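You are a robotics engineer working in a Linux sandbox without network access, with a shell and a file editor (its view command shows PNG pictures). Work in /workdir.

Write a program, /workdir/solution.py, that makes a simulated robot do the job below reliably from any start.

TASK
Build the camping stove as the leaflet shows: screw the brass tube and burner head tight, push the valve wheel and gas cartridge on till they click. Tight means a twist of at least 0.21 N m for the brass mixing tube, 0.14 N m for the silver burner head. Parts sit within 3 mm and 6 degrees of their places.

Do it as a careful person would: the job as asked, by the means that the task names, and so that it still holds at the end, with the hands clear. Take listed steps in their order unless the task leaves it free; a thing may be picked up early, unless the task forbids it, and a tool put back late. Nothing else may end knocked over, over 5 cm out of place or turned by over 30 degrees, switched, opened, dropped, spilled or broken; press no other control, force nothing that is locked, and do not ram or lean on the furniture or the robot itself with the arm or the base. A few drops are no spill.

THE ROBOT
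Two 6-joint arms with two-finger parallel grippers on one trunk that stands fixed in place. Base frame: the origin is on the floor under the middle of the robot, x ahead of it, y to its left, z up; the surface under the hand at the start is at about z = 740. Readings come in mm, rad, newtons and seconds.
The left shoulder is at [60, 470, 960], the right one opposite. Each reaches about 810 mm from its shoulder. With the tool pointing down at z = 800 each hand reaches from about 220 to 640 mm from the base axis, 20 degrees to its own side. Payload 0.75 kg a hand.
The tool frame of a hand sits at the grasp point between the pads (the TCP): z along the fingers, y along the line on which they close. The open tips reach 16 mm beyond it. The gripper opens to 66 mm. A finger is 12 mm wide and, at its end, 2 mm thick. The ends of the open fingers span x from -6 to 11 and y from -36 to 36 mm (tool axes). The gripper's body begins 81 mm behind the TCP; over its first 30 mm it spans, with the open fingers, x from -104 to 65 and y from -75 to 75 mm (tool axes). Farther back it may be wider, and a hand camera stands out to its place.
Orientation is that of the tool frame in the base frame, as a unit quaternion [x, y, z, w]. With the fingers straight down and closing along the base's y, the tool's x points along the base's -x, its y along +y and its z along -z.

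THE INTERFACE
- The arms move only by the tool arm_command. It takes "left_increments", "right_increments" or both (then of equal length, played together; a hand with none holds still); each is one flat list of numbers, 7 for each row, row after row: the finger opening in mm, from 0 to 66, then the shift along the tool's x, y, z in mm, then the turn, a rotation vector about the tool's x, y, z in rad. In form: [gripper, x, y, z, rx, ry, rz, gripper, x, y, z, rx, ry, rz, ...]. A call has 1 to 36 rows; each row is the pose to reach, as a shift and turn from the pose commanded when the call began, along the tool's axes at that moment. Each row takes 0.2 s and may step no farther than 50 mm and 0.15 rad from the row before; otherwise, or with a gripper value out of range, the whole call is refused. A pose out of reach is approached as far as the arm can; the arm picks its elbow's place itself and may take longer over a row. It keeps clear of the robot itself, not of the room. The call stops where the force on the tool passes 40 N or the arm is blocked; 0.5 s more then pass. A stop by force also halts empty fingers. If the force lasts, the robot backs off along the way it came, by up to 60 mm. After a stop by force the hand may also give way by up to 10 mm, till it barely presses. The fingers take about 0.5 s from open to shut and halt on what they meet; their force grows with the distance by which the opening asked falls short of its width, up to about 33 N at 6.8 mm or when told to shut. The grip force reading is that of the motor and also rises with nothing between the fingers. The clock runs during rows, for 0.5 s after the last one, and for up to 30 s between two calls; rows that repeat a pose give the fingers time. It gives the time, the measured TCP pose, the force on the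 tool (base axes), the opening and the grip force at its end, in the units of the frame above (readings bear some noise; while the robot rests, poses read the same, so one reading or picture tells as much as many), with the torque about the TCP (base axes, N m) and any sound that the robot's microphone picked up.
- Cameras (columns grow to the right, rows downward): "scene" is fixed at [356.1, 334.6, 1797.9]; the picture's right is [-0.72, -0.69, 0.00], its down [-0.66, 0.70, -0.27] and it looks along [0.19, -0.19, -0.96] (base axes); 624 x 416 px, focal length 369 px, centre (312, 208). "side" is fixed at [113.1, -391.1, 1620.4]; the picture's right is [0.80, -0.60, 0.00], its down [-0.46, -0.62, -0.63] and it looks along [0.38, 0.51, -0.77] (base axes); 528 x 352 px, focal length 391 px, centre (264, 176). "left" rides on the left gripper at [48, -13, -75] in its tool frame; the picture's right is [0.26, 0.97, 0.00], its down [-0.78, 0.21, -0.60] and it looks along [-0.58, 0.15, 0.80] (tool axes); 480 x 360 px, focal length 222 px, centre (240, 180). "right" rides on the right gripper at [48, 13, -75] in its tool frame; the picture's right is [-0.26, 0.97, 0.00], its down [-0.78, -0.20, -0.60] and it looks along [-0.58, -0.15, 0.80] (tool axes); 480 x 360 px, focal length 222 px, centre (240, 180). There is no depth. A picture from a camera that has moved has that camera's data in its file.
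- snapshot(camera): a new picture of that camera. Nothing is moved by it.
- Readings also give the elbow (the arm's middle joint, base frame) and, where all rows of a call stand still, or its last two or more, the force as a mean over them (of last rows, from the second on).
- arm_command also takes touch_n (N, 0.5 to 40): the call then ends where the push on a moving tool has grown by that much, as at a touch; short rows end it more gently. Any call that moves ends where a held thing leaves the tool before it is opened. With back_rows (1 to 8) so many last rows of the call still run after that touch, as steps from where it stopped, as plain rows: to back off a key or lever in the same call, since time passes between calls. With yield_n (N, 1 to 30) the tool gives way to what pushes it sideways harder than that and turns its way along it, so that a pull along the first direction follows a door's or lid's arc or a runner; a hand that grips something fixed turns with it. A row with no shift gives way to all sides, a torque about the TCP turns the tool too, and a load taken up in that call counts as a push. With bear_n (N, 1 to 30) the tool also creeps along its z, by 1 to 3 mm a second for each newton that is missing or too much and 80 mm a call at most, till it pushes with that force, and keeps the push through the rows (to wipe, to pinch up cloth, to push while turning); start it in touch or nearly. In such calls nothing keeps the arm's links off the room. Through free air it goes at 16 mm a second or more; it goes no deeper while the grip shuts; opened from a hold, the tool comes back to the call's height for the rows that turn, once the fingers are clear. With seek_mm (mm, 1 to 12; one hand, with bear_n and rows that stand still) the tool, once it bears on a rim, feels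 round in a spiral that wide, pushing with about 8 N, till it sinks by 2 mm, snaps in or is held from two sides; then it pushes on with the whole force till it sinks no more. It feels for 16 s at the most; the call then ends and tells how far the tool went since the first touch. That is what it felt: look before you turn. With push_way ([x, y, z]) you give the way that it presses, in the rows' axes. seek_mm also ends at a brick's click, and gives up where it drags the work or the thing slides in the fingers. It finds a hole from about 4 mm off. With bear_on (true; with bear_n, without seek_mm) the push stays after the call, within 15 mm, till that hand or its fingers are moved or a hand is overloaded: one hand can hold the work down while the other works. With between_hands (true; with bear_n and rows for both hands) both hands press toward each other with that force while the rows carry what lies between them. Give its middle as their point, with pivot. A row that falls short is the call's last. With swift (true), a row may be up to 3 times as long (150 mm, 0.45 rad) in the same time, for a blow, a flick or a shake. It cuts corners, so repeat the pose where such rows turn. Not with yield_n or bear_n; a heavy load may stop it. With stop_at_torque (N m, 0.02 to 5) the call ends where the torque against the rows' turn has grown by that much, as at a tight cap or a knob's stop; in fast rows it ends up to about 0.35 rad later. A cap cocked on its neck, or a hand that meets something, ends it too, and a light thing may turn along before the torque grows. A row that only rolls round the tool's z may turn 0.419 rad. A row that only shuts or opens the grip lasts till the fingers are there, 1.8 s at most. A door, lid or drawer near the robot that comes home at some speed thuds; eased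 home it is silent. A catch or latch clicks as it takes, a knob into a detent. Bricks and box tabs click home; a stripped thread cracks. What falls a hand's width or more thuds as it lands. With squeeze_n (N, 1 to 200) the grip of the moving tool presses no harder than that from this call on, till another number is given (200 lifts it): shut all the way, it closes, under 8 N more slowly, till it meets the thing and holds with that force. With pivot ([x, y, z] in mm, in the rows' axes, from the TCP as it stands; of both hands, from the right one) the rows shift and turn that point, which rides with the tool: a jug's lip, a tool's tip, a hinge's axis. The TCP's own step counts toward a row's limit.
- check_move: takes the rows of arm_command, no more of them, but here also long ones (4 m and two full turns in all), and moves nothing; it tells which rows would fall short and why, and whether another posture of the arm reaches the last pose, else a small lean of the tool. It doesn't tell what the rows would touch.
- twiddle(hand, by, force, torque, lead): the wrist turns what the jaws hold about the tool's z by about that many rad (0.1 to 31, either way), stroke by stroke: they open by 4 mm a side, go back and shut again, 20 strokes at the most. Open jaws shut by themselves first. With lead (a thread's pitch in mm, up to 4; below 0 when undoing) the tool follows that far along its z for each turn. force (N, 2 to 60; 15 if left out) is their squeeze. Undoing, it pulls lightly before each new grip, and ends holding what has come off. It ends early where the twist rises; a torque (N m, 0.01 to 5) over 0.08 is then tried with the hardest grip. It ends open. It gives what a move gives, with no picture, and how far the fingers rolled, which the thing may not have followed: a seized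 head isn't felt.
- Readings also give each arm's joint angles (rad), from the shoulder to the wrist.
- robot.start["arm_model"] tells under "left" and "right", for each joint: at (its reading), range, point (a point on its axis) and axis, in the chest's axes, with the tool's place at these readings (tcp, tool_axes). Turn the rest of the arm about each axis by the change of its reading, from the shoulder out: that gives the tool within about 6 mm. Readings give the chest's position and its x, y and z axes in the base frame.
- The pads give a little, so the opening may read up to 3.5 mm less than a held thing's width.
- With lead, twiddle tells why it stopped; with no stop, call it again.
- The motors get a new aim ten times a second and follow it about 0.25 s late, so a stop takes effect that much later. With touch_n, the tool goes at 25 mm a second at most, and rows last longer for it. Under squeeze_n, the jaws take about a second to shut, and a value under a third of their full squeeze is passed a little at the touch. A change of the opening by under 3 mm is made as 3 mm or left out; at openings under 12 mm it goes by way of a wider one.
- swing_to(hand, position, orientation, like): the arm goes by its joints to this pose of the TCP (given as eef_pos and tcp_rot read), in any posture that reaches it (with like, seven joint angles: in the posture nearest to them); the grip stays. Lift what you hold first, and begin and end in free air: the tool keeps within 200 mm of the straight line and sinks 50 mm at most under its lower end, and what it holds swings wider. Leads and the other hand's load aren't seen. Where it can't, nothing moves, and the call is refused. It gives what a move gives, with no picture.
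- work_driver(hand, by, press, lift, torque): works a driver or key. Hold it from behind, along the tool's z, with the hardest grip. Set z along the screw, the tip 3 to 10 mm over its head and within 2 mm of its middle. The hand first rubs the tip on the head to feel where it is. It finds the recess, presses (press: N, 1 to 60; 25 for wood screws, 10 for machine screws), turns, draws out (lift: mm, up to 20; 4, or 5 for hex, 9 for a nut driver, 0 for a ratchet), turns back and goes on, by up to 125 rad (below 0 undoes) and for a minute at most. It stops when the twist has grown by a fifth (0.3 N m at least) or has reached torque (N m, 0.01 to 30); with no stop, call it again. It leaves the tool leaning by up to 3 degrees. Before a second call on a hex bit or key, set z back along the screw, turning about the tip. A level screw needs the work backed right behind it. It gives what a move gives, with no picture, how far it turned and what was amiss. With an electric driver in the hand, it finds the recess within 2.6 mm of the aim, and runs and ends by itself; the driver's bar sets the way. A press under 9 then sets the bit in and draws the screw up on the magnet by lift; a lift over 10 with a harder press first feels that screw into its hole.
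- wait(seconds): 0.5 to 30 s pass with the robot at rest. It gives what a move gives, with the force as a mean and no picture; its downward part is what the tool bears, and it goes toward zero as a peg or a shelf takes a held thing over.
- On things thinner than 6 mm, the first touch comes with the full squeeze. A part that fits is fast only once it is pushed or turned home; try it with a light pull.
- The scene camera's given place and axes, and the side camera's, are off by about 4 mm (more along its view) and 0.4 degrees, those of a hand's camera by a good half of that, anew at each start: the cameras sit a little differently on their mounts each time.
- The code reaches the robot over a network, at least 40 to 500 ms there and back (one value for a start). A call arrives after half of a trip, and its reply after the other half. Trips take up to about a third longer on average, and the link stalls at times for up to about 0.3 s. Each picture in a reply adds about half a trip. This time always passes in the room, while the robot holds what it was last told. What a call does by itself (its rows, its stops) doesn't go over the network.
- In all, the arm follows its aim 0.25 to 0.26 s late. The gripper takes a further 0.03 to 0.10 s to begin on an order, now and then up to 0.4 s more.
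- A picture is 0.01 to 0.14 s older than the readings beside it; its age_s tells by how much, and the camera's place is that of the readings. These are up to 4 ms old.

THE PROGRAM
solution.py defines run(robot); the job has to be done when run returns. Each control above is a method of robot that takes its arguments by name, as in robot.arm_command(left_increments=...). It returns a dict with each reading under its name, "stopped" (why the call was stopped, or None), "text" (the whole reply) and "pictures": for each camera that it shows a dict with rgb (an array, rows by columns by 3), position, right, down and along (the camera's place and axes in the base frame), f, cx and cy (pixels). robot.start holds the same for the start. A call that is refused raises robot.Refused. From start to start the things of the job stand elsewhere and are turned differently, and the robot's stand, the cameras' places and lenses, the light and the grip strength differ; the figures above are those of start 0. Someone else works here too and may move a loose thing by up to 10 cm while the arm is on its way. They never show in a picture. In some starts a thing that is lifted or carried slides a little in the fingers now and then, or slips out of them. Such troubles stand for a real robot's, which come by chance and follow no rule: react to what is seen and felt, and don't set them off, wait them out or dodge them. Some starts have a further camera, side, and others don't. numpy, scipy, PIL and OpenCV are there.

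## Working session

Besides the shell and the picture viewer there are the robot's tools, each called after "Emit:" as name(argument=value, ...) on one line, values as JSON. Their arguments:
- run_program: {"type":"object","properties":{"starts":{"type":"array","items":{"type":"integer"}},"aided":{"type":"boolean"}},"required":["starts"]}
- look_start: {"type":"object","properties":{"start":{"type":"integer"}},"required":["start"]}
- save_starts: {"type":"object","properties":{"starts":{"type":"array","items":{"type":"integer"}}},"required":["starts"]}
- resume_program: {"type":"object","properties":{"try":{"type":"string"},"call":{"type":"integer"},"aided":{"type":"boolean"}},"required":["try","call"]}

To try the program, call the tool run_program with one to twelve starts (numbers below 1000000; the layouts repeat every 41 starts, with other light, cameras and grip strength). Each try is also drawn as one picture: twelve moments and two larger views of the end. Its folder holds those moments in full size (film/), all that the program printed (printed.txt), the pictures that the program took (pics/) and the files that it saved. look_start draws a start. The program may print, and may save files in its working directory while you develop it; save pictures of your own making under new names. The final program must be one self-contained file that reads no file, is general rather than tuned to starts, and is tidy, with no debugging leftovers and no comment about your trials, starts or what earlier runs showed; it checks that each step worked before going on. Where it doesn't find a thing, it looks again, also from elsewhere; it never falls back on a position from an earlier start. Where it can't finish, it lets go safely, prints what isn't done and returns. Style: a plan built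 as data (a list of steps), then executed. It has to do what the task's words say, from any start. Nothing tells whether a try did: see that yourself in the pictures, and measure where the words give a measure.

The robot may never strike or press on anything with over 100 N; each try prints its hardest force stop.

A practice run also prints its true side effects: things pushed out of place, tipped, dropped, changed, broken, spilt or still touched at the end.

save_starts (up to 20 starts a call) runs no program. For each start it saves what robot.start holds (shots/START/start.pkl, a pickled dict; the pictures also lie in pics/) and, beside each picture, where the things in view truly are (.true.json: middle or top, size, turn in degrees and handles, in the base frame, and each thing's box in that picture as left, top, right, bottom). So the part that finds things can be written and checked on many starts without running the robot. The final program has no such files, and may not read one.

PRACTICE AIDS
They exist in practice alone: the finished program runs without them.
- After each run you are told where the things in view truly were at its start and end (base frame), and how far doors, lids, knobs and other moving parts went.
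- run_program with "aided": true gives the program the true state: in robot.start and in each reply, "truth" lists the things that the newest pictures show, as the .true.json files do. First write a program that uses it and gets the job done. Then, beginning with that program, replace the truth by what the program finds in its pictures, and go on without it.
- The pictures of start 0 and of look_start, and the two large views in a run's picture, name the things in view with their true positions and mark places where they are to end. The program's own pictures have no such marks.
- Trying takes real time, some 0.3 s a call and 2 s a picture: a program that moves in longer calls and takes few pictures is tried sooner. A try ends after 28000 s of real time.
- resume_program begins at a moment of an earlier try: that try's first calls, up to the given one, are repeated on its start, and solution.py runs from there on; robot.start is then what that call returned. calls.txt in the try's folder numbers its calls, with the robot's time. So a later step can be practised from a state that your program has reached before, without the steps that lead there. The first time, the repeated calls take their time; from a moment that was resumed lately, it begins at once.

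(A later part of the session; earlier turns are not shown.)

```bash
cd /workdir && cat src/j_plan.py
```

```text
# ---------------------------------------------------------------- the job
# Ways to coax a part over its seat's rim: (to a depth in mm, or with a force in N; amount; turn in rad).
STRAIGHT = [("depth", 6, 0), ("depth", 9, 0), ("force", 7, 0)]
GENTLE = [("depth", 6, 0), ("depth", 9, 0)]
TURNING = [("depth", 6, 0), ("depth", 9, -0.12), ("depth", 10, 0.12), ("depth", 10, 0), ("force", 14, 0)]
LEVEL = [("depth", 3, 0), ("force", 3, 0), ("force", 6, 0), ("force", 9, 0)]

# The leaflet's steps: the part, what bears it, its seat (pose, rim, inside, coaxing), and how it is brought home.
Step = namedtuple("Step", "part bearer seat finish options", defaults=[{}])
PLAN = [
    Step("dish", "body", (shift(z=38.44) @ turn(EZ, np.pi / 2), 10.8, 2.5, STRAIGHT), Fitter.lay_in),
    Step("tube", "body", (shift(z=50.44), 12.3, 6.5, TURNING), Fitter.screw_on,
         dict(thread=3.7, twist=0.26, least=0.16)),
    # The head sits on the tube, so its twist goes through the tube's thread, too.
    Step("head", "body", (shift(z=76.4), 9, 6.9, TURNING), Fitter.screw_on,
         dict(thread=5.5, twist=0.3, least=0.26)),
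    Step("wheel", "body", (shift(0, -94.1, 52.6), 9.9, 6, TURNING), Fitter.click_on),
    *[Step(f"pot arm {k + 1}", "dish", (ARM_MOUTHS[j] @ shift(z=-11), 11, 6.3, GENTLE), Fitter.lay_in)
      for k, j in enumerate((2, 0, 1))],
    *[Step(f"petal {k + 1}", "dish", (PETAL_MOUTHS[j] @ shift(z=-10), 10, 5.3, GENTLE), Fitter.lay_in)
      for k, j in enumerate((3, 2, 1, 0, 4, 5))],
    Step("cartridge", "body", (shift(0, -116.6, 33) @ turn(EX, np.pi / 2), 8.3, 6.2, LEVEL, 1.2), Fitter.plug_in),
]


class Builder(Fitter):
    """Gets ready, carries out the steps, and deals with what goes wrong."""

    CORNER = shift(165, -500)  # about which the board swings when it is pulled by its racks
    drawn = False  # whether that has been done

    def prepare(self):
        bench = self.bench
        for arm in bench.arms:
            arm.begin()
        self.finder.find_board()
        self.finder.survey()
        for arm in (bench.right, bench.left):
            self.attempt(lambda: self.calibrate(arm))
        for thing in self.things.values():
            thing.landmark = thing.shape is BOARD
            if thing.shape in (PETAL, POT_ARM):
                thing.rest = pose(thing.rest[:3, 3])
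        if bench.left.board[0, 3] > 490:
            self.draw_near()
        for step in PLAN[1:4]:
            with suppress(Trouble):  # it may lie under the dish
                self.attempt(lambda: self.find(self.things[step.part]), tries=3)
        self.attempt(self.make_room, PLAN[0])

    def calibrate(self, arm):
        """Looks at the stove and the racks from several sides, to learn how the readings err."""
        bench, seen = self.bench, 0
        bench.park(bench.other(arm))
        point = np.array([0, 50 if arm is bench.left else -30, 20])
        for heading, distance in ((0, 340), (1.0, 300), (-1.0, 290), (0, 230), (1.9, 260), (-1.9, 260), (-0.5, 200)):
            seen += bench.visit(arm, point, heading, 0.1, distance) and bench.look(arm).located
        if seen < 3:
            raise Trouble(f"the {arm.side} hand doesn't recognise the stove")

    def find(self, thing):
        """Looks for a loose part; draws the board near if a small one is hard to get at and that would help."""
        self.finder.locate(thing)
        if thing.shape in (TUBE, HEAD, WHEEL) and not self.drawn:
            board, now = self.bench.left.board, easiest(self.planner.takes(thing))
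            self.bench.shift_board(board @ self.CORNER @ turn(EZ, 5 * DEG) @ inv(self.CORNER))
            then = easiest(self.planner.takes(thing))
            self.bench.shift_board(board)
            NOTE("ease", thing.name, now, then)
            if now > max(3.5, then + 1):
                self.draw_near()
                self.finder.locate(thing)

    def draw_near(self):
        """Brings the stove's far side within the hands' reach."""
        self.drawn, first = True, self.finder.cameras[self.finder.fixed[0]]
        try:
            self.attempt(lambda: self.swing_board(first))
        except Trouble as trouble:
            print(f"Going on with the board where it is: {trouble}.")
            self.back_off(None)
        for arm in self.bench.arms:
            self.attempt(lambda: self.calibrate(arm))

    def swing_board(self, first):
        """Swings the board toward the robot by a rack, till the stove has gone 44 mm.

        first is where the scene camera was at first in the board's frame.
        """
        bench, arm, camera = self.bench, self.bench.left, self.finder.fixed[0]
        tool, corner = pinch(ARM_RACKS[-1][:3, 3] + 6.8 * EZ, -0.6, -np.pi / 2), self.CORNER
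        bench.park(bench.right)
        arm.opening = 44.0
        self.hover(arm, tool @ shift(z=-75))
        for back in (20, 0):
            if not bench.look(arm).located and back:
                arm.cov = arm.cov + arm.sliding(3)
                raise Trouble("the board's racks aren't where they were")
            arm.glide(tool @ shift(z=-back), pace=0.5)
        arm.settle(tool)
        arm.grip(0)
        if not 22 < arm.gap < 30:
            raise Trouble("the fingers haven't got the board's rack")
        force, middle, was = 3.0, np.array([0, -34, 0]), self.finder.cameras[camera]
        try:
            for _ in range(40):
                now = self.finder.overview(camera, slid=4)[1]
                left = 44.5 - np.linalg.norm(put(first @ inv(now), middle) - middle)
                NOTE("pull", force, left, gap(inv(first), inv(now))[[0, 1, 5]] * [1, 1, 57], gap(tool, arm.tool()) * [1, 1, 1, 57, 57, 57], arm.reading("wrist_force"), arm.tool()[2, 3] - tool[2, 3])
                before = arm.tool()[:3, 3]
                if left < 2 or force > 25 or np.linalg.norm(before - tool[:3, 3]) > 85:
                    break
                lever, start, step = before - corner[:3, 3], tool[:3, 3] - corner[:3, 3], min(8, 1.3 * left)
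                angle = np.arctan2(np.cross(start, lever)[2], start @ lever) + step / np.linalg.norm(lever)
                q = arm.solve(corner @ turn(EZ, angle) @ inv(corner) @ tool, arm.q)
                if q is None:
                    break
                try:
                    arm.bear(q, force * unit(np.cross(EZ, lever)) - 3 * EZ, PADS, sliding=True)
                    force += 2.4 * (1 - np.linalg.norm(arm.tool()[:3, 3] - before) / step)
                except Stopped:
                    force *= 0.6
            arm.relax()
            arm.grip(44)
        finally:
            now = self.finder.overview(camera, slid=4)[1]
            bench.shift_board(arm.board @ was @ inv(now))
            self.finder.cameras = {camera: now}
            for hand in bench.arms:
                hand.cov = hand.cov + hand.sliding(2)
        arm.glide(arm.tool() @ shift(z=-75), pace=0.5, free=False)

    def seat(self, step):
        return Seat(self.things[step.bearer], *step.seat)

    def move_aside(self, step, spot):
        """Stands a step's part elsewhere, well away from a spot."""
        planner, thing, seat = self.planner, self.things[step.part], self.seat(step)
        planner.blocked.append((spot, 125))
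        _, take, stop = planner.halt(thing, planner.takes(thing), planner.options(thing, seat.T, seat.out))
        planner.blocked.pop()
        NOTE("aside", thing.name, _, stop and stop.T[:2, 3])
        if take:
            self.pick(thing, take)
            self.set_down(thing, stop)
        elif thing.holder:
            raise Trouble(f"there is nowhere to stand the {thing.name}")

    def make_room(self):
        """Moves small parts that the growing stove would bar the way to, or that lie where the dish changes hands."""
        planner, dish, seat = self.planner, self.things["dish"], self.seat(PLAN[0])
        small, built = {self.things[step.part]: step for step in PLAN[1:4]}, {dish: seat.T}
        for thing, step in sorted(small.items(), key=lambda item: not item[0].holder):
            with self.bench.supposing(built):
                later = easiest(planner.takes(thing))
            if thing.holder or not thing.lost and later > min(easiest(planner.takes(thing)) + 3, 20):
                self.move_aside(step, np.zeros(3))
            built[thing] = self.seat(step).T
        sets, halt = planner.options(dish, seat.T, seat.out), planner.spots[0]
        for thing in sorted(small, key=lambda thing: np.linalg.norm(thing.spot - halt)):
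            takes = planner.takes(dish)
            if not takes or thing.lost or planner.direct(takes, sets)[0] < 4 or planner.halt(dish, takes, sets)[0] < 15:
                break
            self.move_aside(small[thing], halt)

    def carry_out(self, step):
        thing, seat = self.things[step.part], self.seat(step)
        NOTE("STEP", step.part)
        reach = seat.inside if step.finish is Fitter.lay_in else seat.rim
        if thing.lost or not (SORTS[thing.shape].flat or thing.holder or seat.contains(thing)):
            self.find(thing)
        if thing.holder or not seat.contains(thing, reach):
            way = self.fetch(thing, seat)
            self.bench.sounds.clear()
            self.insert(thing, way, seat)
        step.finish(self, thing, seat, **step.options)

    def review(self):
        """Looks over the parts that only stand in their sockets; gives the steps that have come undone."""
        NOTE("STEP", "review")
        steps = {self.things[step.part]: step for step in PLAN if step.bearer == "dish"}
        seats = {thing: self.seat(step) for thing, step in steps.items()}
        found = self.look_round(min(self.bench.arms, key=lambda arm: arm.distance(np.zeros(3))), seats)
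        return [step for thing, step in steps.items() if not self.judge(thing, seats[thing], found[thing])]

    def attempt(self, action, step=None, tries=7):
        """Does something, with several attempts if need be."""
        for more in reversed(range(tries)):
            try:
                return action()
            except Trouble as trouble:
                NOTE("TROUBLE", trouble)
                if not more:
                    raise
                print(f"Trying again: {trouble}.")
                self.back_off(step)

    def back_off(self, step):
        """Takes the hands out of the work; what is held stays held."""
        bench = self.bench
        for arm in sorted(bench.arms, key=lambda arm: arm.held is not None):
            with suppress(Trouble):
                if arm.held:
                    seat = self.seat(step)
                    out = seat.T[:3, 2] if seat.contains(arm.held, seat.rim + 20) else EZ
                    arm.relax()
                    arm.glide(pose(out * (50 if SORTS[arm.held.shape].flat else 25)) @ arm.tool(),
                              partly=True, pace=0.4, free=False)
                elif bench.clearance(arm, arm.q) < 15:
                    self.withdraw(arm, min(66, max(arm.opening, arm.gap + 18)))

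    def put_away(self, thing):
        """Stands a held part on a free spot; failing that, lowers it as far as there is room and lets go there."""
        arm = thing.holder
        for T in itertools.islice(self.planner.free_spots(thing), 30):
            for way in self.planner.carries(thing, T @ SORTS[thing.shape].rests[0], LIFT).values():
                with suppress(Trouble):
                    self.set_down(thing, way)
            if not arm.held:
                return
        path, load = arm.line(shift(z=-thing.height) @ arm.tool())[0], (thing.shape, thing.rest)
        path = list(itertools.takewhile(lambda q: self.bench.clearance(arm, q, load=load) > -2, path))
        if path:
            with suppress(Stopped):
                arm.follow(path, pace=0.3, free=False)
        self.let_go(thing, None, LYING, thing.T)

    def clear_away(self):
        """Puts down what is still held and takes the hands away."""
        for arm in self.bench.arms:
            with suppress(Trouble):
                if arm.held:
                    self.put_away(arm.held)
            with suppress(Trouble):
                self.bench.park(arm)


def run(robot):
    builder, steps = Builder(robot), list(PLAN)
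    try:
        builder.prepare()
        for _ in range(3):
            if steps:
                while steps:
                    builder.attempt(lambda: builder.carry_out(steps[0]), steps[0])
                    steps.pop(0)
                steps = builder.attempt(builder.review)
    except Trouble as trouble:
        print(f"Stopping: {trouble}.")
        builder.back_off(steps[0] if steps else None)
    builder.clear_away()
    print(f"Not done: {', '.join(step.part for step in steps)}." if steps else "The stove is built.")
```

```bash
cd /workdir && cat src/i_skill.py
```

```text
# ---------------------------------------------------------------- taking and carrying
STAGE = np.array([350.0, 0, 930])  # where one hand shows a part to the other, in the base frame


class Carrier:
    """Takes parts, passes them on and sets them down."""

    def __init__(self, robot):
        self.robot, self.bench = robot, Bench(robot)
        self.things, self.planner, self.finder = self.bench.things, Planner(self.bench), Finder(self.bench)

    def hover(self, arm, T, near=None):
        """Takes a hand through free air to a pose, in a posture like near."""
        if arm.held and arm.held.shape is CARTRIDGE:
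            arm.haul()
        q = arm.solve(T, near)
        try:
            if q is None:
                raise Trouble(f"the {arm.side} hand can't reach that far")
            self.bench.travel(arm, q)
        except Trouble:
            self.planner.awkward += [(arm, near)] * (near is not None)
            raise

    def pick(self, thing, way):
        """Takes a part in the planned way: from where it stands, or from the other hand."""
        arm, giver, out = way.arm, thing.holder, way_out(thing)
        if giver is arm:
            return
        self.seize(thing, way)
        if giver:
            self.withdraw(giver, SORTS[thing.shape].opening)
            self.bench.park(giver)
        elif SORTS[thing.shape].flat:  # straight out from between its neighbours
            arm.glide(pose(3 * out) @ arm.tool(), partly=True, pace=0.4, free=False)
        elif thing.shape is not CARTRIDGE or arm.chain.stretch(arm.chain.tool(arm.q)) < 545:
            arm.glide(pose(out) @ arm.tool(), pace=0.4, free=False)
        NOTE("lifted", thing.T[2, 3], arm.gap)

    def seize(self, thing, way):
        """Shuts a hand on a part."""
        arm, bench, sort, giver = way.arm, self.bench, SORTS[thing.shape], thing.holder
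        thing.relabel(way.turn)
        if not giver:
            bench.park(bench.other(arm))
        arm.opening = sort.opening
        self.hover(arm, thing.T @ way.grasp @ shift(z=-45), way.q)
        for back in (12, 0) if sort.flat else (20, 8, 0):
            picture = bench.look(arm)
            # A plate shows only its edge from here; the fingers will set it straight.
            support = sort.flat or bench.measure(arm, picture, thing, sort.doubt, least=0.35)
            if bench.askew(arm, picture, thing, support):
                raise Trouble(f"the {thing.name} lies askew")
            if not support:
                thing.lose()
                raise Trouble(f"the {thing.name} isn't where it was")
            arm.glide(thing.T @ way.grasp @ shift(z=-back), pace=0.5)
        arm.settle(thing.T @ way.grasp)
        arm.grip(0)
        NOTE("pick", arm.side, thing.name, "gap", arm.gap, "off", gap(thing.T @ way.grasp, arm.tool()) * [1, 1, 1, 57, 57, 57])
        arm.least_gap = max(0.25, sort.width - 4.5)
        if not arm.least_gap < arm.gap < sort.width + 2:
            if not giver:
                thing.lose()
            raise Trouble(f"the fingers shut to {arm.gap:.0f} mm on the {thing.name}")
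        self.take(arm, thing)

    def take(self, arm, thing):
        """Notes that the hand holds a part, which the fingers have centred and set straight."""
        rest = inv(arm.tool()) @ thing.T
        held = put(inv(rest), PADS) * [SORTS[thing.shape].flat, 0, 1]
        at = put(rest, held) * [1, 0, 1]
        rest = pose(R=rot(np.cross(rest[:3, 1] * np.sign(rest[1, 1]), EY))) @ rest
        rest[:3, 3] += at - put(rest, held)
        thing.bearer, thing.rest, thing.misses, arm.held = arm, rest, [], thing
        thing.cov = self.in_hand(thing, 0.6, 0.8)

    def in_hand(self, thing, slide, swing):
        """The doubt about a held part that may slide (mm) and swing (degrees) between the pads."""
        return carried(spread(slide, 0.2, slide, 0.3, swing, 0.3), pose(-PADS) @ thing.rest)

    def check_hold(self, arm, picture, slide=1.2):
        """Sees how the held part sits in the fingers: about as it did, or slid. A plate shows only its edge."""
        thing = arm.held
        doubts = [(0.3, 0.4)] if SORTS[thing.shape].flat else [(slide, 2.5), (4, 7)]
        doubts = [self.in_hand(thing, *doubt) for doubt in doubts]
        if self.bench.askew(arm, picture, thing, self.bench.measure(arm, picture, thing, *doubts, least=0.33)):
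            thing.misses = []
            raise Trouble(f"the {thing.name} sits askew in the fingers")

    def check_slide(self, arm, picture):
        """Sees by a held plate's edge whether it has slid down in the fingers; then it has to be shown anew."""
        thing = arm.held
        firm, slid = (self.bench.fit(arm, picture, thing, cov=thing.cov + self.in_hand(thing, *doubt))
                      for doubt in ((0.3, 0.4), (5, 3)))
        if slid.count >= 15 and slid.support > firm.support + 0.11 and slid.x[2] < -2 and thing.slides < 3:
            NOTE("slid", firm.support, slid.support, slid.x * [1, 1, 1, 57, 57, 57])
            thing.rest, thing.cov, thing.misses = thing.rest @ nudge(slid.x), slid.cov, []
            thing.slides += 1
            raise Trouble(f"the {thing.name} has slid in the fingers")

    def show(self, thing):
        """Holds a plate up for the other hand's camera, which sees its face, and so how it sits in the fingers."""
        bench, arm = self.bench, thing.holder
        other, point = bench.other(arm), put(inv(arm.board), STAGE)
        tool = pose(point) @ turn(EZ, arm.bearing(point)) @ turn(EY, -0.75) @ DOWN @ shift(z=-25)
        self.hover(arm, tool @ turn(EZ, 0.55 * np.sign(other.chain.shoulder[1])))
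        bench.look(arm)
        other.opening = 66.0
        self.hover(other, other.viewing(point, other.bearing(point), 0.65, 205, 140))
        seen = self.read_face(other, bench.look(other), thing)
        bench.park(other)
        if not seen:
            raise Trouble(f"the {thing.name} can't be made out in the hand")

    def read_face(self, arm, picture, thing):
        """Corrects from a hand's picture how a plate sits in the other hand; tells whether it was made out."""
        across, held, found = spread(0.8, 0.8, 0.8, 0.4, 0.4, 0.4), thing.rest, []
        for swing in (0, 20, -20, 40, -40):
            with self.bench.supposing({thing: pose(PADS) @ turn(EY, swing * DEG) @ pose(-PADS) @ held}):
                doubts = [thing.cov + self.in_hand(thing, slide, 2.5 * slide) for slide in (0.5, 1.5, 5)]
                found += [(self.bench.fit(arm, picture, thing, cov=doubt + 2 * across), thing.rest, doubts)
                          for doubt in doubts]
            fit, rest, doubts = max(found, key=lambda entry: entry[0].merit)
            if fit.support > 0.62:
                break
        TRACE("shown", arm, fit)
        if fit.support < 0.5:
            return False
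        odds = [-fit.x @ np.linalg.solve(d + across, fit.x) - np.linalg.slogdet(d + across)[1] for d in doubts]
        doubt = doubts[-1 if swing else np.argmax(odds)]
        gain = doubt @ np.linalg.inv(doubt + across + fit.cov)
        NOTE("  shown", swing, [d is doubt for d in doubts].index(True), gain @ fit.x * [1, 1, 1, 57, 57, 57])
        thing.rest, thing.cov = rest @ nudge(gain @ fit.x), doubt - gain @ doubt
        if doubt is not doubts[0]:
            thing.misses = []
        return True

    def withdraw(self, arm, opening):
        """Opens the hand and backs it away; off the cartridge, which it barely clears, squarely and in short steps."""
        arm.held = None
        arm.relax()
        arm.grip(opening)
        PEEK(self, arm, "open")
        start = tool = arm.tool()
        can = self.things["cartridge"].T
        if CARTRIDGE.distance(put(inv(can) @ tool, [PADS]), 5) < 5:
            away = unit(can[:3, 2] * (can[:3, 2] @ tool[:3, 2]) - tool[:3, 2])
            for far in range(3, 31, 3):
                tool = pose(away * far) @ start
                arm.settle(tool, slack=(1.5, 0.4, 1.5), tries=3)
                NOTE("  step", far, gap(tool, arm.tool()) * [1, 1, 1, 57, 57, 57], arm.sounds)
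        arm.glide(tool @ shift(z=-45), partly=True, pace=0.5, free=False)

    def let_go(self, thing, bearer, cov, T):
        arm = thing.holder
        thing.lay(bearer, cov, T)
        self.withdraw(arm, SORTS[thing.shape].opening)

    def set_down(self, thing, way):
        """Stands the held part on the board."""
        arm = way.arm
        self.hover(arm, pose(LIFT) @ way.T @ inv(thing.rest), way.q)
        self.check_hold(arm, self.bench.look(arm))
        arm.glide(shift(z=5) @ way.T @ inv(thing.rest), pace=0.5)
        for depth in (3, 6, 9):
            arm.glide(shift(z=-depth) @ way.T @ inv(thing.rest), pace=0.25, free=False)
            if thing.T[2, 3] - way.T[2, 3] > 2 - depth:
                break
        NOTE("set down", thing.name, gap(way.T, thing.T))
        if thing.T[2, 3] - way.T[2, 3] > 6 and not SORTS[thing.shape].flat:
            self.planner.blocked.append((way.T[:3, 3], 90))
            raise Trouble(f"the {thing.name} doesn't come down on the board")
        self.let_go(thing, None, spread(2, 2, 0.2, 0.2, 0.2, 2), pose([*thing.T[:2, 3], way.T[2, 3]], way.T[:3, :3]))

    def pass_on(self, thing, giving, taking):
        """Hands a part from one hand to the other."""
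        self.hover(giving.arm, giving.T @ inv(thing.rest), giving.q)
        self.check_hold(giving.arm, self.bench.look(giving.arm))
        self.pick(thing, taking)

    def fetch(self, thing, seat):
        """Gets a part into a hand that can bring it to its seat; gives the way to hold it there."""
        planner, flat = self.planner, SORTS[thing.shape].flat
        sets = planner.options(thing, seat.T, seat.out)
        for way in sets.values():
            way.cost += 2.5 * (flat and blind(way.grasp))
        for patience in (3, 50, 50, 50, 50):
            if flat and thing.holder:
                self.show(thing)
            takes = planner.takes(thing)
            if not takes or not sets:
                break
            cost, take, way = planner.direct(takes, planner.carries(thing, seat.T, seat.out) if thing.holder else sets)
            if cost > patience + easiest(takes) + easiest(sets):
                relay, first, stop = (planner.meeting if flat else planner.halt)(thing, takes, sets)
                NOTE("relay", relay, "direct", cost)
                if relay + 1 < cost:
                    self.pick(thing, first)
                    if flat:
                        self.pass_on(thing, *stop)
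                    else:
                        self.set_down(thing, stop)
                    continue
            if not take:
                break
            NOTE("direct", cost, "stretch", way.arm.chain.stretch(way.arm.chain.tool(way.q)), "tilt", np.arccos(-way.grasp[2, 2]) / DEG, "lean", way.lean[0, 2] / DEG)
            if thing.holder:
                return way
            self.pick(thing, take)
        raise Trouble(f"no hand can bring the {thing.name} to its place")


# ---------------------------------------------------------------- fitting parts together
NESTED = spread(0.7, 0.7, 0.4, 0.15, 0.15, 0.5)
JOLTED = spread(2, 2, 2, 2.5, 1, 1.5)


class Seat:
    """Where a part belongs on its bearer. It meets the rim that high (mm along z), and is inside below that.

    coaxing lists the moves that lead it over the rim: to a depth (with a turn), or with a force.
    play is how far (degrees) it may lean to one side; not to two at once.
    """

    def __init__(self, bearer, rest, rim, inside, coaxing, play=5.3):
        self.bearer, self.rest, self.rim, self.inside = bearer, rest, rim, inside
        self.coaxing, self.play = coaxing, play
        self.lift, self.lean = LIFT * (1 - self.T[2, 2]), np.eye(4)
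        self.out = self.T[:3, 2] * (rim + 8) + self.lift

    @property
    def T(self):
        return self.bearer.T @ self.rest

    def at(self, spot, height, angle=0.0):
        """The pose of a part on its way in: at a spot beside the axis, at a height, turned by an angle."""
        return self.T @ shift(*spot, height) @ turn(EZ, angle) @ self.lean

    def contains(self, thing, reach=None):
        return np.linalg.norm(gap(self.T, thing.T)[:3]) < (reach or self.rim)

    def holds(self, off, lenience):
        """Whether a part that is off its seat by this shift and turn counts as sitting right."""
        lean = np.abs(off[3:5]) / DEG / self.play
        return (np.abs(off[:3]) < lenience * np.array([2.5, 2.5, 2.0])).all() and lean.max() < 1.42 * lenience \
            and np.hypot(*lean.clip(0, 1)) < 0.87 + 0.26 * lenience


class Fitter(Carrier):
    """Leads parts into their seats and brings them home."""

    def sight(self, arm, seat):
        """Looks where the stove is; gives the picture."""
        bench = self.bench
        picture = bench.look(arm)
        bench.measure(arm, picture, self.things["body"], NESTED, JOLTED, least=0.4)
        if seat.bearer.shape is DISH:
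            bench.measure(arm, picture, seat.bearer, spread(0.2, 0.2, 0.1, 0.1, 0.1, 0.5), least=0.4)
        return picture

    def take_aim(self, thing, seat, slide):
        """Looks where the stove is and how the held part sits in the fingers."""
        picture = self.sight(thing.holder, seat)
        if SORTS[thing.shape].flat:
            self.check_slide(thing.holder, picture)
        self.check_hold(thing.holder, picture, slide)

    def toward(self, thing, seat, aim, height, angle=0.0, **options):
        """Brings the held part to a spot beside its seat's axis; gives where it is then."""
        thing.holder.glide(seat.at(aim, height, angle) @ inv(thing.rest), partly=True, **options)
        NOTE("  toward", aim, height, "->", gap(seat.T, thing.T) * [1, 1, 1, 57, 57, 57], thing.holder.reading("wrist_force"))
        return gap(seat.T, thing.T)[:3]

    def push(self, thing, seat, force, down=0.0):
        """Pushes the held part along its seat's axis with a force, and down with another; gives where it is then."""
        arm, at = thing.holder, gap(seat.T, thing.T)
        q = arm.solve(seat.at(at[:2] / 2, at[2] - 1) @ inv(thing.rest), arm.q)
        point = put(thing.rest, put(inv(thing.rest), PADS) * EZ)
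        arm.bear(arm.q if q is None else q, -force * seat.T[:3, 2] - down * EZ, point)
        NOTE("  push", force, down, "->", gap(seat.T, thing.T) * [1, 1, 1, 57, 57, 57], arm.reading("wrist_force"), arm.reading("moment"))
        return gap(seat.T, thing.T)[:3]

    def gate(self, thing, way, seat):
        """The tool's pose from which the held part goes straight toward its seat; as far out as is easy."""
        arm = way.arm
        for far, lean in ((60, 0), (45, 0), (30, 0), (16, 0), (20, 7), (20, -7), (8, 0)):
            T = pose(seat.lift) @ seat.at((0, 0), seat.rim + far) @ turn(EY, lean * DEG) @ inv(thing.rest)
            q = arm.solve(T, way.q)
            if q is not None and (far < 30 or self.planner.strain(arm, q) < self.planner.strain(arm, way.q) + 1
                                  and self.bench.clearance(arm, q, load=(thing.shape, thing.rest)) > 7):
                break
        return T

    def likeliest(self, thing):
        """Where the seat's axis most likely lies, given the spots at which the part has stood on the rim."""
        spots = lattice((-6, 6), (-6, 6), 0, 0.25)[..., :2]
        play = np.array([1.7 if SORTS[thing.shape].flat else 1.2, 1.2])
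        odds = (1 + ((spots / play) ** 2).sum(2)) ** -2
        for at in thing.misses:
            odds *= 1 - 0.65 * np.exp(-(((spots - at) / play) ** 4).sum(2))
        return spots.reshape(-1, 2)[cv2.GaussianBlur(odds, (0, 0), 3.5).argmax()]

    def insert(self, thing, way, seat):
        """Leads the held part into its seat. Where it stands on the rim, the next likeliest spot is tried."""
        arm, flat, drift = way.arm, SORTS[thing.shape].flat, np.zeros(2)
        thing.relabel(inv(way.turn))
        seat.lean = way.lean
        self.hover(arm, self.gate(thing, way, seat), way.q)
        self.take_aim(thing, seat, 1.2)
        self.toward(thing, seat, drift, seat.rim + 10, pace=0.4)
        for n in range(2 if flat else 8):
            aim, stops = self.likeliest(thing), []
            self.toward(thing, seat, aim - drift, seat.rim + 5, pace=0.3)
            self.take_aim(thing, seat, 0.4 if n else 1.2)
            arm.settle(seat.at(aim - drift, seat.rim + 3), thing.rest, slack=(0.6, 0.45, 1.5))
            NOTE("  try", n, aim, drift, gap(seat.T, thing.T)[:3])
            for kind, amount, angle in seat.coaxing:
                if kind == "depth":
                    stops.append(self.toward(thing, seat, aim - drift, seat.rim - amount, angle, pace=0.2, free=False))
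                else:
                    stops.append(self.push(thing, seat, amount, seat.lift[2] / 7))
                if stops[-1][2] < seat.inside:
                    # A plate may have gone down beside its socket.
                    if not flat or abs(stops[-1][1]) < 2.7:
                        return
                    break
            thing.misses += [at[:2] for at in stops]
            drift = (drift + 0.4 * (stops[0][:2] - aim).clip(-2, 2)).clip(-2, 2)
            arm.relax()
            self.toward(thing, seat, stops[0][:2] / (1 + flat), seat.rim + 11, pace=0.4, free=False)
            if flat and abs(stops[-1][2] - seat.rim) > 2.5:  # it has moved in the fingers
                break
        raise Trouble(f"the {thing.name} doesn't go into its seat")

    def hold(self, thing):
        """Sees to it that a hand holds a part where it is."""
        if not thing.holder:
            ways = self.planner.options(thing, thing.T, 0 * LIFT).values()
            if not ways:
                raise Trouble(f"no hand gets at the {thing.name}")
            way = min(ways, key=lambda way: way.cost)
            self.seize(thing, way)
            thing.relabel(inv(way.turn))

    def leave(self, thing, seat):
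        """Lets go of a part in its seat, and sees that it stays there; if in doubt, from other sides too."""
        arm = thing.holder
        self.let_go(thing, seat.bearer, SORTS[thing.shape].doubt, seat.T)
        found = [self.seat_fit(arm, self.sight(arm, seat), thing, seat)]
        if found[0] is None or not seat.holds(found[0], 1.5):
            found = self.look_round(arm, {thing: seat})[thing]
        if not self.judge(thing, seat, found):
            raise Trouble(f"the {thing.name} doesn't sit right")

    def seat_fit(self, arm, picture, thing, seat):
        """How far a part is off its seat by a picture, or None; a plate has the play to lean to either side."""
        pivot, flat = shift(z=4), SORTS[thing.shape].flat
        doubt = carried(spread(0.6, 0.4, 1 if flat else 2.5, 1.5, 4, 1.0), inv(pivot))
        fits = [self.bench.fit(arm, picture, thing, seat.T @ pivot @ turn(EX, lean * DEG) @ inv(pivot), doubt)
                for lean in ((-4.5, 0, 4.5) if flat else (0,))]
        fit = max(fits, key=lambda fit: fit.support)
        TRACE(thing.name, arm, fit)
        NOTE("seated", thing.name, gap(seat.T, arm.camera() @ fit.T) * [1, 1, 1, 57, 57, 57], np.sqrt(np.diag(fit.cov)[[2, 4]]) * [1, 57], fit.support)
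        return gap(seat.T, arm.camera() @ fit.T) if fit.support > (0.56 if flat else 0.42) and fit.count > 20 else None

    def look_round(self, arm, seats):
        """Looks at some parts in their seats from above and from two sides; gives what each view tells of each."""
        bench, found = self.bench, {thing: [] for thing in seats}
        point = np.mean([seat.T[:3, 3] for seat in seats.values()], 0) + [0, 0, 30]
        bench.park(bench.other(arm))
        arm.opening = 66.0
        for heading, tilt in ((0.8, 0.2), (0, -0.4), (-0.8, 0.2)):
            if bench.visit(arm, point, heading, tilt, 190):
                picture = self.sight(arm, next(iter(seats.values())))
                for thing, seat in seats.items():
                    found[thing].append(self.seat_fit(arm, picture, thing, seat))
        return found

    def judge(self, thing, seat, found):
        """Notes where a part is by some views, and tells whether it sits right."""
        seen = [off for off in found if off is not None]
        if not seen:
            thing.lose()
            return False
        off = np.median(seen, 0)
        thing.lay(seat.bearer, spread(0.4, 0.4, 0.4, 1, 1, 0.5), seat.T @ nudge(off))
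        NOTE("judged", thing.name, off * [1, 1, 1, 57, 57, 57], len(seen))
        return seat.holds(off, 1 if len(seen) > 1 else 1.5)

    def lay_in(self, thing, seat):
        """Lets a part down to the floor of its seat, and sets it straight there."""
        self.hold(thing)
        if SORTS[thing.shape].flat:
            for depth in (1, 3):
                if self.toward(thing, seat, gap(seat.T, thing.T)[:2] / 3, -depth, pace=0.2, free=False)[2] < 2:
                    break
        else:
            self.push(thing, seat, 5)
        self.leave(thing, seat)

    def screw_on(self, thing, seat, thread, twist, least):
        """Stands a part on its thread and screws it down, if possible to twist, and at least to least (N m)."""
        if thing.holder:
            self.push(thing, seat, 5)
            self.let_go(thing, seat.bearer, spread(0.3, 0.3, 1, 0.3, 0.3, 0.01), seat.T @ shift(z=thread))
        reached = self.screw(thing, seat, twist)
        NOTE("most", reached)
        if reached < least:
            raise Trouble(f"the {thing.name} has only come to {reached:.2f} N m")
        thing.lay(seat.bearer, FIRM, seat.T)

    def swing(self, arm, axis, tool, start, end, **options):
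        """Takes the tool round the z axis of a frame, between two angles from its pose tool."""
        q, path = arm.q, []
        for angle in np.linspace(start, end, int(abs(end - start) / 0.05) + 2)[1:]:
            q = arm.solve(axis @ turn(EZ, angle) @ inv(axis) @ tool, q)
            if q is None:
                break
            path.append(q)
        if path:
            arm.follow(path, **options)

    def twist(self, arm):
        """The twist that the hand puts on an upright part: the torque on its last joint, less the friction."""
        along = arm.chain.tool(arm.q)[:3, 2]
        torques = [arm.reading("moment") @ along]
        while abs(np.mean(torques)) > 0.15 + 0.025 * len(torques) and len(torques) < 6:
            arm.note(self.robot.wait(seconds=0.5))
            torques.append(arm.reading("moment") @ along)
        return (np.mean(torques) * np.sign(along[2]) - 0.04) / abs(along[2])

    def screw(self, thing, seat, goal):
        """Turns a part on its thread, stroke by stroke, till the twist is goal; gives the most that it was."""
        sort, bench = SORTS[thing.shape], self.bench
        _, way, span = self.planner.stroke(thing)
        if way is None:
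            raise Trouble(f"no hand can turn the {thing.name}")
        arm, most, spent = way.arm, 0.0, 0.0
        NOTE("stroke", arm.side, span, "tilt", np.arccos(-way.grasp[2, 2]) / DEG, way.q)
        bench.park(bench.other(arm))
        arm.opening = sort.opening
        self.hover(arm, way.T @ way.grasp @ shift(z=-15), way.q)
        for _ in range(int(45 / span)):
            if not bench.measure(arm, self.sight(arm, seat), thing, spread(0.2, 0.2, 1, 0.3, 0.3, 0.01), least=0.33):
                thing.lose()
                raise Trouble(f"the {thing.name} isn't on its thread")
            height, axis = gap(seat.T, thing.T)[2], pose(thing.T[:3, 3])
            tool = axis @ way.turn @ way.grasp
            arm.glide(tool, pace=0.4)
            arm.settle(tool)
            arm.grip(0)
            angle = twist = 0.0
            while angle < span and most < goal:
                step = min(1.0 if height > 3 else 0.15 if twist > 0.09 else 0.35, span - angle + 1e-6)
                pressed = shift(z=-3 if height > 1.5 else -1) @ tool
                self.swing(arm, axis, pressed, -angle, -angle - step, pace=0.6, free=False)
                angle, twist = angle + step, self.twist(arm)
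                NOTE("   turn", angle, "h", height, "twist", twist, "lag", (arm.aim - arm.q - arm.lag[:, 0])[5] * 1e3, gap(axis @ turn(EZ, -angle) @ inv(axis) @ tool, arm.tool())[:3], arm.reading("wrist_force"))
                spent += step * (twist > 0.12)
                if height < 2.8 or spent > 1.5:
                    most = max(most, twist)
            arm.relax()
            arm.grip(sort.opening)
            if most >= goal or spent > 3:
                break
            self.swing(arm, axis, shift(z=1) @ tool, -angle, 0)
        self.withdraw(arm, sort.opening)
        return most

    def click_on(self, thing, seat):
        """Leaves the wheel on its stem and pushes it home."""
        if thing.holder:
            self.toward(thing, seat, (0, 0), -1, pace=0.2, free=False)
            self.let_go(thing, seat.bearer, FIRM, seat.T)
        if not self.bench.snapped():
            self.thumb(thing, seat)
        if not self.bench.snapped():
            raise Trouble(f"the {thing.name} doesn't click")
        thing.lay(seat.bearer, FIRM, seat.T)
        self.bed(seat)

    def thumb(self, thing, seat):
        """Pushes on the wheel's top with shut fingers till it snaps.

        The stove gives way till its gas socket rests on the board, and is eased back afterward.
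        """
        way = min(self.planner.options(thing, thing.T, 0 * LIFT).values(), key=lambda way: way.cost, default=None)
        if way is None:
            raise Trouble(f"no hand can push the {thing.name}")
        arm, R, hinge = way.arm, (way.T @ way.grasp)[:3, :3], seat.bearer.T @ shift(0, -50, 4)
        tip = np.array([3.2 - np.clip(30 * R[2, 0], -5.7, 5.7), 0, 17])

        def touching(lean, depth):
            top = put(hinge @ turn(EX, lean * DEG) @ inv(hinge) @ thing.T, (0, 0, 16.85 - depth))
            return pose(top - R @ tip, R)

        self.bench.park(self.bench.other(arm))
        arm.opening = SORTS[thing.shape].opening
        self.hover(arm, touching(0, -25), way.q)
        if not self.bench.measure(arm, self.sight(arm, seat), thing, spread(0.5, 0.5, 1.5, 0.5, 0.5, 0.01), least=0.3):
            thing.lose()
            raise Trouble(f"the {thing.name} isn't on its stem")
        arm.grip(0)
        arm.glide(touching(0, -5), pace=0.4)
        arm.settle(touching(0, -5))
        with suppress(Stopped):
            for lean in (0, 3, 6, 9):
                arm.glide(touching(lean, 2), pace=0.2, free=False)
            q = arm.q
            for force in range(12, 40, 3):
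                if not self.bench.snapped():
                    arm.bear(q, rot(EX * 5 * DEG) @ -EZ * force, tip)
                    NOTE("  thumb", force, gap(arm.tool(q), arm.tool())[:3], arm.reading("wrist_force"))
        arm.relax()
        for lean, depth in ((6, -1), (3, -1), (0, -1), (0, -30)):
            arm.glide(touching(lean, depth), pace=0.2 if depth > -5 else 0.5, free=False)

    def bed(self, seat):
        """Sees that the stove has come down level in its nest; if it has stuck, presses on the dish's far side."""
        bench, arm, body = self.bench, self.bench.left, seat.bearer
        bench.park(bench.right)
        arm.opening = 66.0
        bench.visit(arm, np.array([0, 10, 30]), -0.4, 0.2, 200)
        bench.measure(arm, bench.look(arm), body, JOLTED, least=0.4)
        NOTE("bed", gap(np.eye(4), body.T) * [1, 1, 1, 57, 57, 57])
        if body.T[2, 1] > 1.3 * DEG:
            spot = put(body.T, (0, 46, 53))
            tools = (pinch(spot, -tilt * DEG, arm.bearing(spot)) for tilt in range(0, 41, 10))
            tool = min(tools, key=lambda T: self.planner.strain(arm, arm.solve(shift(z=-10) @ T)))
            arm.opening = 0.0
            self.hover(arm, shift(z=30) @ tool)
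            with suppress(Stopped):
                for height in (4, -8, -16):
                    arm.glide(shift(z=height) @ tool, pace=0.3, free=height > 0)
                    NOTE("  press", height, arm.tool()[:3, 3] - tool[:3, 3], arm.reading("wrist_force"))
            arm.relax()
            arm.glide(shift(z=30) @ tool, pace=0.4, free=False)
            raise Trouble("the stove had stuck aslant in its nest")

    def plug_in(self, thing, seat):
        """Pushes the cartridge till it snaps home, and lays it on the board.

        It is held down meanwhile, or it would prise the stove up out of its nest.
        """
        self.hold(thing)
        for force in (8, 11, 14, *range(17, 46, 4)):
            if self.bench.snapped() or gap(seat.T, thing.T)[2] < -10:
                break
            with suppress(Stopped):
                self.push(thing, seat, force, max(3.5, force / 4))
        if not self.bench.snapped():
            raise Trouble(f"the {thing.name} doesn't click")
        PEEK(self, thing.holder, "snapped")
        for force, down in ((2, 12), (0, 12), (0, 4)):
            self.push(thing, seat, force, down)
        PEEK(self, thing.holder, "eased")
        self.leave(thing, seat)
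        if not self.bench.snapped():
            raise Trouble(f"the {thing.name} has come off again")
        if abs(seat.bearer.T[2, 1]) > 1.2 * DEG:
            raise Trouble("the stove has stuck aslant in its nest")
```

```bash
cd /workdir && grep -n "STEP\|TROUBLE\|judged\|CHECKPOINT" runs/059_start874/notes.txt | head -120; ls runs/059_start874; cat runs/059_start874/printed.txt | tail -30
```

```text
90:CHECKPOINT dish call 166
91:[566] STEP dish
142:[715] judged dish [ 0.04  0.05  0.05  0.01 -0.21 -0.1 ] 1
143:CHECKPOINT tube call 222
144:[715] STEP tube
275:CHECKPOINT head call 437
276:[1157] STEP head
370:CHECKPOINT wheel call 601
371:[1533] STEP wheel
420:CHECKPOINT potarm1 call 671
421:[1676] STEP pot arm 1
461:[1748] judged pot arm 1 [ 0.06  0.23  0.02  0.25 -0.72 -0.21] 1
462:CHECKPOINT potarm2 call 708
463:[1748] STEP pot arm 2
492:[1806] judged pot arm 2 [ 0.17 -0.3  -0.28 -0.22 -3.02  0.14] 1
493:CHECKPOINT potarm3 call 733
494:[1806] STEP pot arm 3
524:[1869] judged pot arm 3 [-0.04  0.04 -0.08  0.04 -0.35  0.  ] 1
525:CHECKPOINT petal1 call 762
526:[1869] STEP petal 1
558:[1956] judged petal 1 [ 0.12  0.45 -0.29  5.   -0.65  0.1 ] 1
559:CHECKPOINT petal2 call 792
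560:[1956] STEP petal 2
603:[2036] judged petal 2 [-0.07  0.55  0.11  5.31 -0.89  0.23] 1
604:CHECKPOINT petal3 call 824
605:[2036] STEP petal 3
637:[2103] judged petal 3 [ 0.03 -0.05  0.06  4.62 -0.83  0.13] 1
638:CHECKPOINT petal4 call 854
639:[2103] STEP petal 4
671:[2162] judged petal 4 [-0.14  0.69 -0.06  5.41  0.2  -0.2 ] 1
672:CHECKPOINT petal5 call 879
673:[2162] STEP petal 5
706:[2243] judged petal 5 [-0.07  0.52  0.06  5.18 -0.44 -0.26] 1
707:CHECKPOINT petal6 call 910
708:[2243] STEP petal 6
748:[2327] judged petal 6 [ 0.11  0.77  0.39  5.61  0.18 -0.07] 1
749:CHECKPOINT cartridge call 948
750:[2327] STEP cartridge
816:[2473] judged cartridge [-0.25  0.17  0.15 -0.01  0.05  0.  ] 1
817:CHECKPOINT review call 1030
818:[2473] STEP review
885:[2504] judged pot arm 1 [ 0.01  0.27  0.35  0.48 -0.78  0.05] 3
886:[2504] judged pot arm 2 [-0.14 -0.29  0.44 -0.32 -0.45 -0.34] 3
887:[2504] judged pot arm 3 [-0.07 -0.    0.5   0.31 -0.61  0.23] 3
888:[2504] judged petal 1 [-0.24  0.36  0.32  5.09  4.05  0.36] 3
889:[2504] judged petal 2 [-0.24  0.4   0.41  5.1   3.9   0.25] 3
890:[2504] judged petal 3 [-0.03  0.49 -0.16  5.39  0.47 -0.09] 3
891:[2504] judged petal 4 [ 0.07  0.37 -0.1   5.16  0.2  -0.09] 3
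892:[2504] judged petal 5 [-0.2   0.32  0.2   4.75  4.29  0.35] 3
893:[2504] judged petal 6 [-0.03  0.43 -0.09  5.3   0.04 -0.03] 3
894:CHECKPOINT petal1+ call 1039
895:[2504] STEP petal 1
896:[2504] TROUBLE no hand gets at the petal 1
897:CHECKPOINT petal1++ call 1039
898:[2504] STEP petal 1
899:[2504] TROUBLE no hand gets at the petal 1
900:CHECKPOINT petal1+++ call 1039
901:[2504] STEP petal 1
902:[2504] TROUBLE no hand gets at the petal 1
903:CHECKPOINT petal1++++ call 1039
904:[2504] STEP petal 1
905:[2504] TROUBLE no hand gets at the petal 1
906:CHECKPOINT petal1+++++ call 1039
907:[2504] STEP petal 1
908:[2504] TROUBLE no hand gets at the petal 1
909:CHECKPOINT petal1++++++ call 1039
910:[2504] STEP petal 1
911:[2504] TROUBLE no hand gets at the petal 1
912:CHECKPOINT petal1+++++++ call 1039
913:[2504] STEP petal 1
914:[2504] TROUBLE no hand gets at the petal 1
calls.txt
ck_cartridge.pkl
ck_dish.pkl
ck_head.pkl
ck_petal1+++++++.pkl
ck_petal1++++++.pkl
ck_petal1+++++.pkl
ck_petal1++++.pkl
ck_petal1+++.pkl
ck_petal1++.pkl
ck_petal1+.pkl
ck_petal1.pkl
ck_petal2.pkl
ck_petal3.pkl
ck_petal4.pkl
ck_petal5.pkl
ck_petal6.pkl
ck_potarm1.pkl
ck_potarm2.pkl
ck_potarm3.pkl
ck_review.pkl
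ck_tube.pkl
ck_wheel.pkl
film
film.png
log.pkl
notes.txt
pics
printed.txt
sent.pkl
solution.py
Trying again: no hand gets at the petal 1.
Trying again: no hand gets at the petal 1.
Trying again: no hand gets at the petal 1.
Trying again: no hand gets at the petal 1.
Trying again: no hand gets at the petal 1.
Trying again: no hand gets at the petal 1.
Stopping: no hand gets at the petal 1.
Not done: petal 1, petal 2, petal 5.
```

```bash
cd /workdir && sed -n 749,835p runs/059_start874/notes.txt | cut -c1-200
```

```text
CHECKPOINT cartridge call 948
[2327] STEP cartridge
  - board n805 sup0.65 z0.1 [ 0.16  0.17  0.03  0.   -0.    0.01] #185
  - board n430 sup0.72 z1.7 [-0.17  4.9   0.01 -0.01 -0.   -0.03] #186
  r look n75 sup0.78 z1.4 [ 0.04  0.26  0.07 -0.11  0.04 -0.02] #187
  r cartridge n262 sup0.81 z1.3 [-1.03  0.88  0.86 -0.22 -0.26 -0.  ] #187
[2350] direct 9.35 stretch 506.75 tilt 75.0 lean 0.0
  r look n152 sup0.74 z0.5 [ 0.14 -0.06 -0.1   0.01 -0.01 -0.04] #188
  r cartridge n312 sup0.76 z0.5 [-0.53 -0.16  0.2   0.07  0.    0.  ] #188
  r look n133 sup0.80 z0.5 [ 0.03 -0.02  0.    0.04 -0.02 -0.01] #189
  r cartridge n303 sup0.73 z0.2 [ 0.12 -0.12  0.16 -0.08  0.02 -0.  ] #189
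  r look n107 sup0.79 z0.6 [ 0.1  -0.08 -0.04  0.02  0.01 -0.02] #190
  r cartridge n294 sup0.74 z0.2 [ 0.1  -0.18  0.26 -0.02 -0.03 -0.  ] #190
[2372] pick right cartridge gap 64.7 off [-0.29 -0.04 -0.42 -0.13  0.1  -0.12]
[2372] lifted 33.22 64.7
[2372] direct 0.14 stretch 506.84 tilt 75.1 lean 0.0
[2373]   flex -0.03 -0.04 0.09 [ 4.   2.8 -4.8] [  99.59 -293.5    48.74] 569.13 1.91 [1.02 0.9  0.59]
[2375]   flex -0.0 -0.04 0.09 [15.6  8.6 -4.5] [  92.17 -301.69   53.77] 573.05 2.03 [1.02 0.86 0.72]
[2378]   flex -0.17 -0.09 0.0 [  5.3   3.1 -10.3] [  76.65 -305.28  156.5 ] 580.1 97.72 [0.87 0.78 0.99]
[2379]   flex 0.03 0.02 0.0 [10.5  6.7  0.6] [  81.68 -301.93  158.42] 579.59 101.88 [0.87 0.79 0.95]
[2384]   flex 0.01 0.19 0.0 [1.7 0.8 2.4] [  74.41 -303.9   103.3 ] 560.81 47.7 [0.87 0.97 0.75]
[2386]   flex -0.12 -0.06 0.0 [  4.7   3.  -10.8] [  63.84 -311.88  155.94] 565.47 97.2 [0.79 0.93 0.92]
[2387]   flex 0.03 0.02 0.0 [ 9.4  6.2 -0.6] [  68.64 -308.62  158.55] 565.0 102.03 [0.79 0.93 0.88]
[2391]   flex 0.01 0.19 0.0 [2.9 1.7 1. ] [  57.82 -312.82  103.47] 541.94 47.79 [0.79 1.12 0.68]
  r look n185 sup0.76 z1.3 [ 0.07 -0.41  0.02  0.05  0.07 -0.01] #191
  r body n857 sup0.71 z1.9 [-0.25  0.77  0.55 -0.02  0.12 -0.21] #191
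  r cartridge n269 sup0.74 z5.5 [ 17.29 -26.     2.11 -10.27  -6.63  -0.22] #191
[2403]   toward [0. 0.] 18.3 -> [-0.26  1.7  17.37 -0.37  0.27  0.49] [-9.8 -5.2  2.3]
[2405]   toward [0. 0.] 13.3 -> [ 0.6   1.68 14.91 -0.08  0.13  0.17] [-11.2  -7.4   2.8]
  r look n122 sup0.73 z0.7 [ 0.07 -0.29 -0.05  0.01 -0.01  0.01] #192
  r body n822 sup0.71 z1.0 [ 0.18  0.64  0.14  0.07 -0.04  0.22] #192
  r cartridge n269 sup0.76 z0.5 [-0.16 -0.1   0.07 -0.04  0.02 -0.07] #192
[2411]   try 0 [0. 0.] [0. 0.] [-0.41  1.17 10.52]
[2413]   toward [0. 0.] 5.3 -> [ 2.19  1.66  6.66  0.1  -0.67 -0.12] [-11.8  -7.9   5.2]
[2414]   push 3 3.15 -> [ 1.    2.02  5.08  0.22 -0.49 -0.34] [-4.9 -6.7  4.2] [ 0.18 -0.29 -0.24]
[2416]   push 8 3.5 -> [ 0.14  2.12  3.71  0.23 -0.45 -0.39] [ -5.2 -12.9   6.5] [-0.25  0.09 -0.01]
[2418]   push 11 3.5 -> [ 0.45  2.55  2.68  0.42 -0.62 -0.51] [ -5.1 -13.3   4. ] [-0.41  0.25  0.02]
[2421]   push 14 3.5 -> [ 0.99  1.78  2.1   0.02 -0.58 -0.45] [ -5.7 -16.6   4.8] [-0.19 -0.05  0.04]
[2424]   push 17 4.25 -> [ 1.1   1.97  1.1   0.09 -0.53 -0.46] [ -6.5 -18.2   3.6] [ 0.04  0.08 -0.07]
  !! call 991 arm_command t=2427.0 ['heard: snap', 'stopped in row 3 (right hand): the arm was blocked; the commanded pose is now the measured one']
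  r peek n264 sup0.77 z0.8 [-0.7  -1.82  0.42 -0.78  0.26 -0.  ] #193
  r peekbody n807 sup0.63 z1.8 [ 1.38  0.54  0.04 -0.04 -0.03  0.99] #193
[2427] peek snapped can [ 0.14  1.11 -0.87 -0.15 -0.54] body [1.05 2.46 0.88 0.2  0.18 1.14] gap 64.4 28.0 tool [  -8.23 -258.17   46.73]
[2430]   push 2 12 -> [ 1.22  2.23 -1.14  0.49 -0.91 -0.68] [ 1.4  0.1 15.7] [-0.02 -0.04 -0.25]
[2431]   push 0 12 -> [ 1.4   1.98 -1.24  0.42 -0.93 -0.67] [ 3.8  2.  17.3] [-0.09  0.31 -0.02]
[2433]   push 0 4 -> [ 1.12  1.84 -1.17  0.34 -0.71 -0.71] [ 0.5 -0.6 11. ] [-0.18  0.38 -0.09]
  r peek n264 sup0.77 z0.7 [-0.99 -1.06  0.39 -0.52  0.35 -0.  ] #194
  r peekbody n823 sup0.64 z1.7 [ 1.31  0.23 -0.24 -0.04 -0.1   1.05] #194
[2433] peek eased can [ 0.12  0.79 -0.8  -0.17 -0.35] body [0.99 2.15 0.61 0.2  0.11 1.19] gap 64.4 28.1 tool [  -7.78 -258.21   46.35]
  r peek n270 sup0.77 z0.6 [ 0.09  1.14 -0.88 -0.15 -0.4   0.  ] #195
  r peekbody n1125 sup0.65 z1.3 [ 1.1   0.55  0.08 -0.31  0.04 -0.45] #195
[2436] peek open can [ 0.09  1.14 -0.88 -0.15 -0.4 ] body [ 0.77  2.47  0.93 -0.07  0.25 -0.3 ] gap 66.1 0.0 tool [  -7.86 -258.54   46.19]
[2441]   step 3 [ 1.89  0.64  2.71 -0.01  0.2  -0.11] ['snap']
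[2444]   step 6 [ 2.5   2.4   2.64 -1.    0.19  0.21] ['snap']
[2447]   step 9 [-1.49  2.48  2.02 -1.12  0.23 -0.28] ['snap']
[2451]   step 12 [-2.51  0.91  0.9  -1.    0.67 -0.22] ['snap']
[2454]   step 15 [-1.69  0.41  3.07 -0.98  0.37  0.07] ['snap']
[2458]   step 18 [-0.87  0.76  1.56 -0.52 -0.22 -0.24] ['snap']
[2461]   step 21 [-0.94 -0.32  0.35 -0.84 -0.15  0.78] ['snap']
[2464]   step 24 [-2.23  0.84  2.94 -0.66  0.05 -0.19] ['snap']
[2466]   step 27 [-0.25  0.37 -0.54 -0.29  0.34 -0.24] ['snap']
[2470]   step 30 [ 1.09 -0.38  1.72 -0.03  0.17 -0.38] ['snap']
  r look n308 sup0.81 z1.5 [ 0.16 -0.25 -0.31  0.01  0.1  -0.06] #196
  r body n1443 sup0.67 z2.8 [-0.18 -0.41 -0.32 -0.39  0.1  -0.92] #196
  r body n1450 sup0.67 z0.8 [-0.29 -0.55 -0.39 -0.43  0.19 -0.92] #196
  r cartridge n291 sup0.77 z0.6 [-0.25  0.17  0.15 -0.01  0.05  0.  ] #196
[2473] seated cartridge [-0.25  0.17  0.15 -0.01  0.05  0.  ] [0.27 0.1 ] 0.77
[2473] judged cartridge [-0.25  0.17  0.15 -0.01  0.05  0.  ] 1
CHECKPOINT review call 1030
[2473] STEP review
  l look n348 sup0.71 z0.8 [ 0.11  0.07 -0.04  0.05  0.03 -0.06] #197
  l body n1984 sup0.61 z2.6 [ 0.41 -0.58  0.07  0.36 -0.03  0.22] #197
  l body n1980 sup0.61 z0.4 [ 0.5  -0.43  0.05  0.48 -0.1   0.25] #197
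  l dish n1530 sup0.61 z1.2 [ 0.14 -0.09 -0.05 -0.05 -0.09  0.12] #197
  l pot arm 1 n135 sup0.81 z2.7 [-0.02 -0.    0.52 -3.8  -0.72  0.08] #197
[2491] seated pot arm 1 [-0.02  0.27  0.54  0.7  -0.72  0.05] [0.81 0.73] 0.81
  l pot arm 2 n115 sup0.70 z2.8 [-0.19 -0.05  0.97  3.65 -0.74 -0.18] #197
[2491] seated pot arm 2 [-0.19 -0.29  0.98 -0.84 -0.74 -0.15] [0.9  0.57] 0.7
  l pot arm 3 n120 sup0.63 z0.5 [-0.07 -0.16  0.17 -0.05 -0.43  0.24] #197
[2491] seated pot arm 3 [-0.07 -0.16  0.17 -0.05 -0.42  0.23] [0.97 0.96] 0.63
  l petal 1 n82 sup0.77 z1.3 [-0.24  0.07  0.3   0.77  4.42  0.19] #197
[2491] seated petal 1 [-0.24  0.36  0.32  5.24  4.39  0.36] [0.48 0.78] 0.77
  l petal 2 n90 sup0.66 z3.7 [-0.06  0.58  1.02  5.13  3.49  0.25] #197
[2491] seated petal 2 [-0.06  0.58  1.02  5.1   3.47  0.25] [0.74 0.9 ] 0.66
  l petal 3 n75 sup0.77 z0.6 [-0.14  0.18 -0.    0.74  0.48  0.1 ] #197
[2491] seated petal 3 [-0.14  0.49  0.02  5.21  0.47  0.12] [0.89 0.92] 0.77
  l petal 4 n128 sup0.69 z0.6 [ 0.2  -0.01 -0.14  0.63  0.03 -0.01] #197
```

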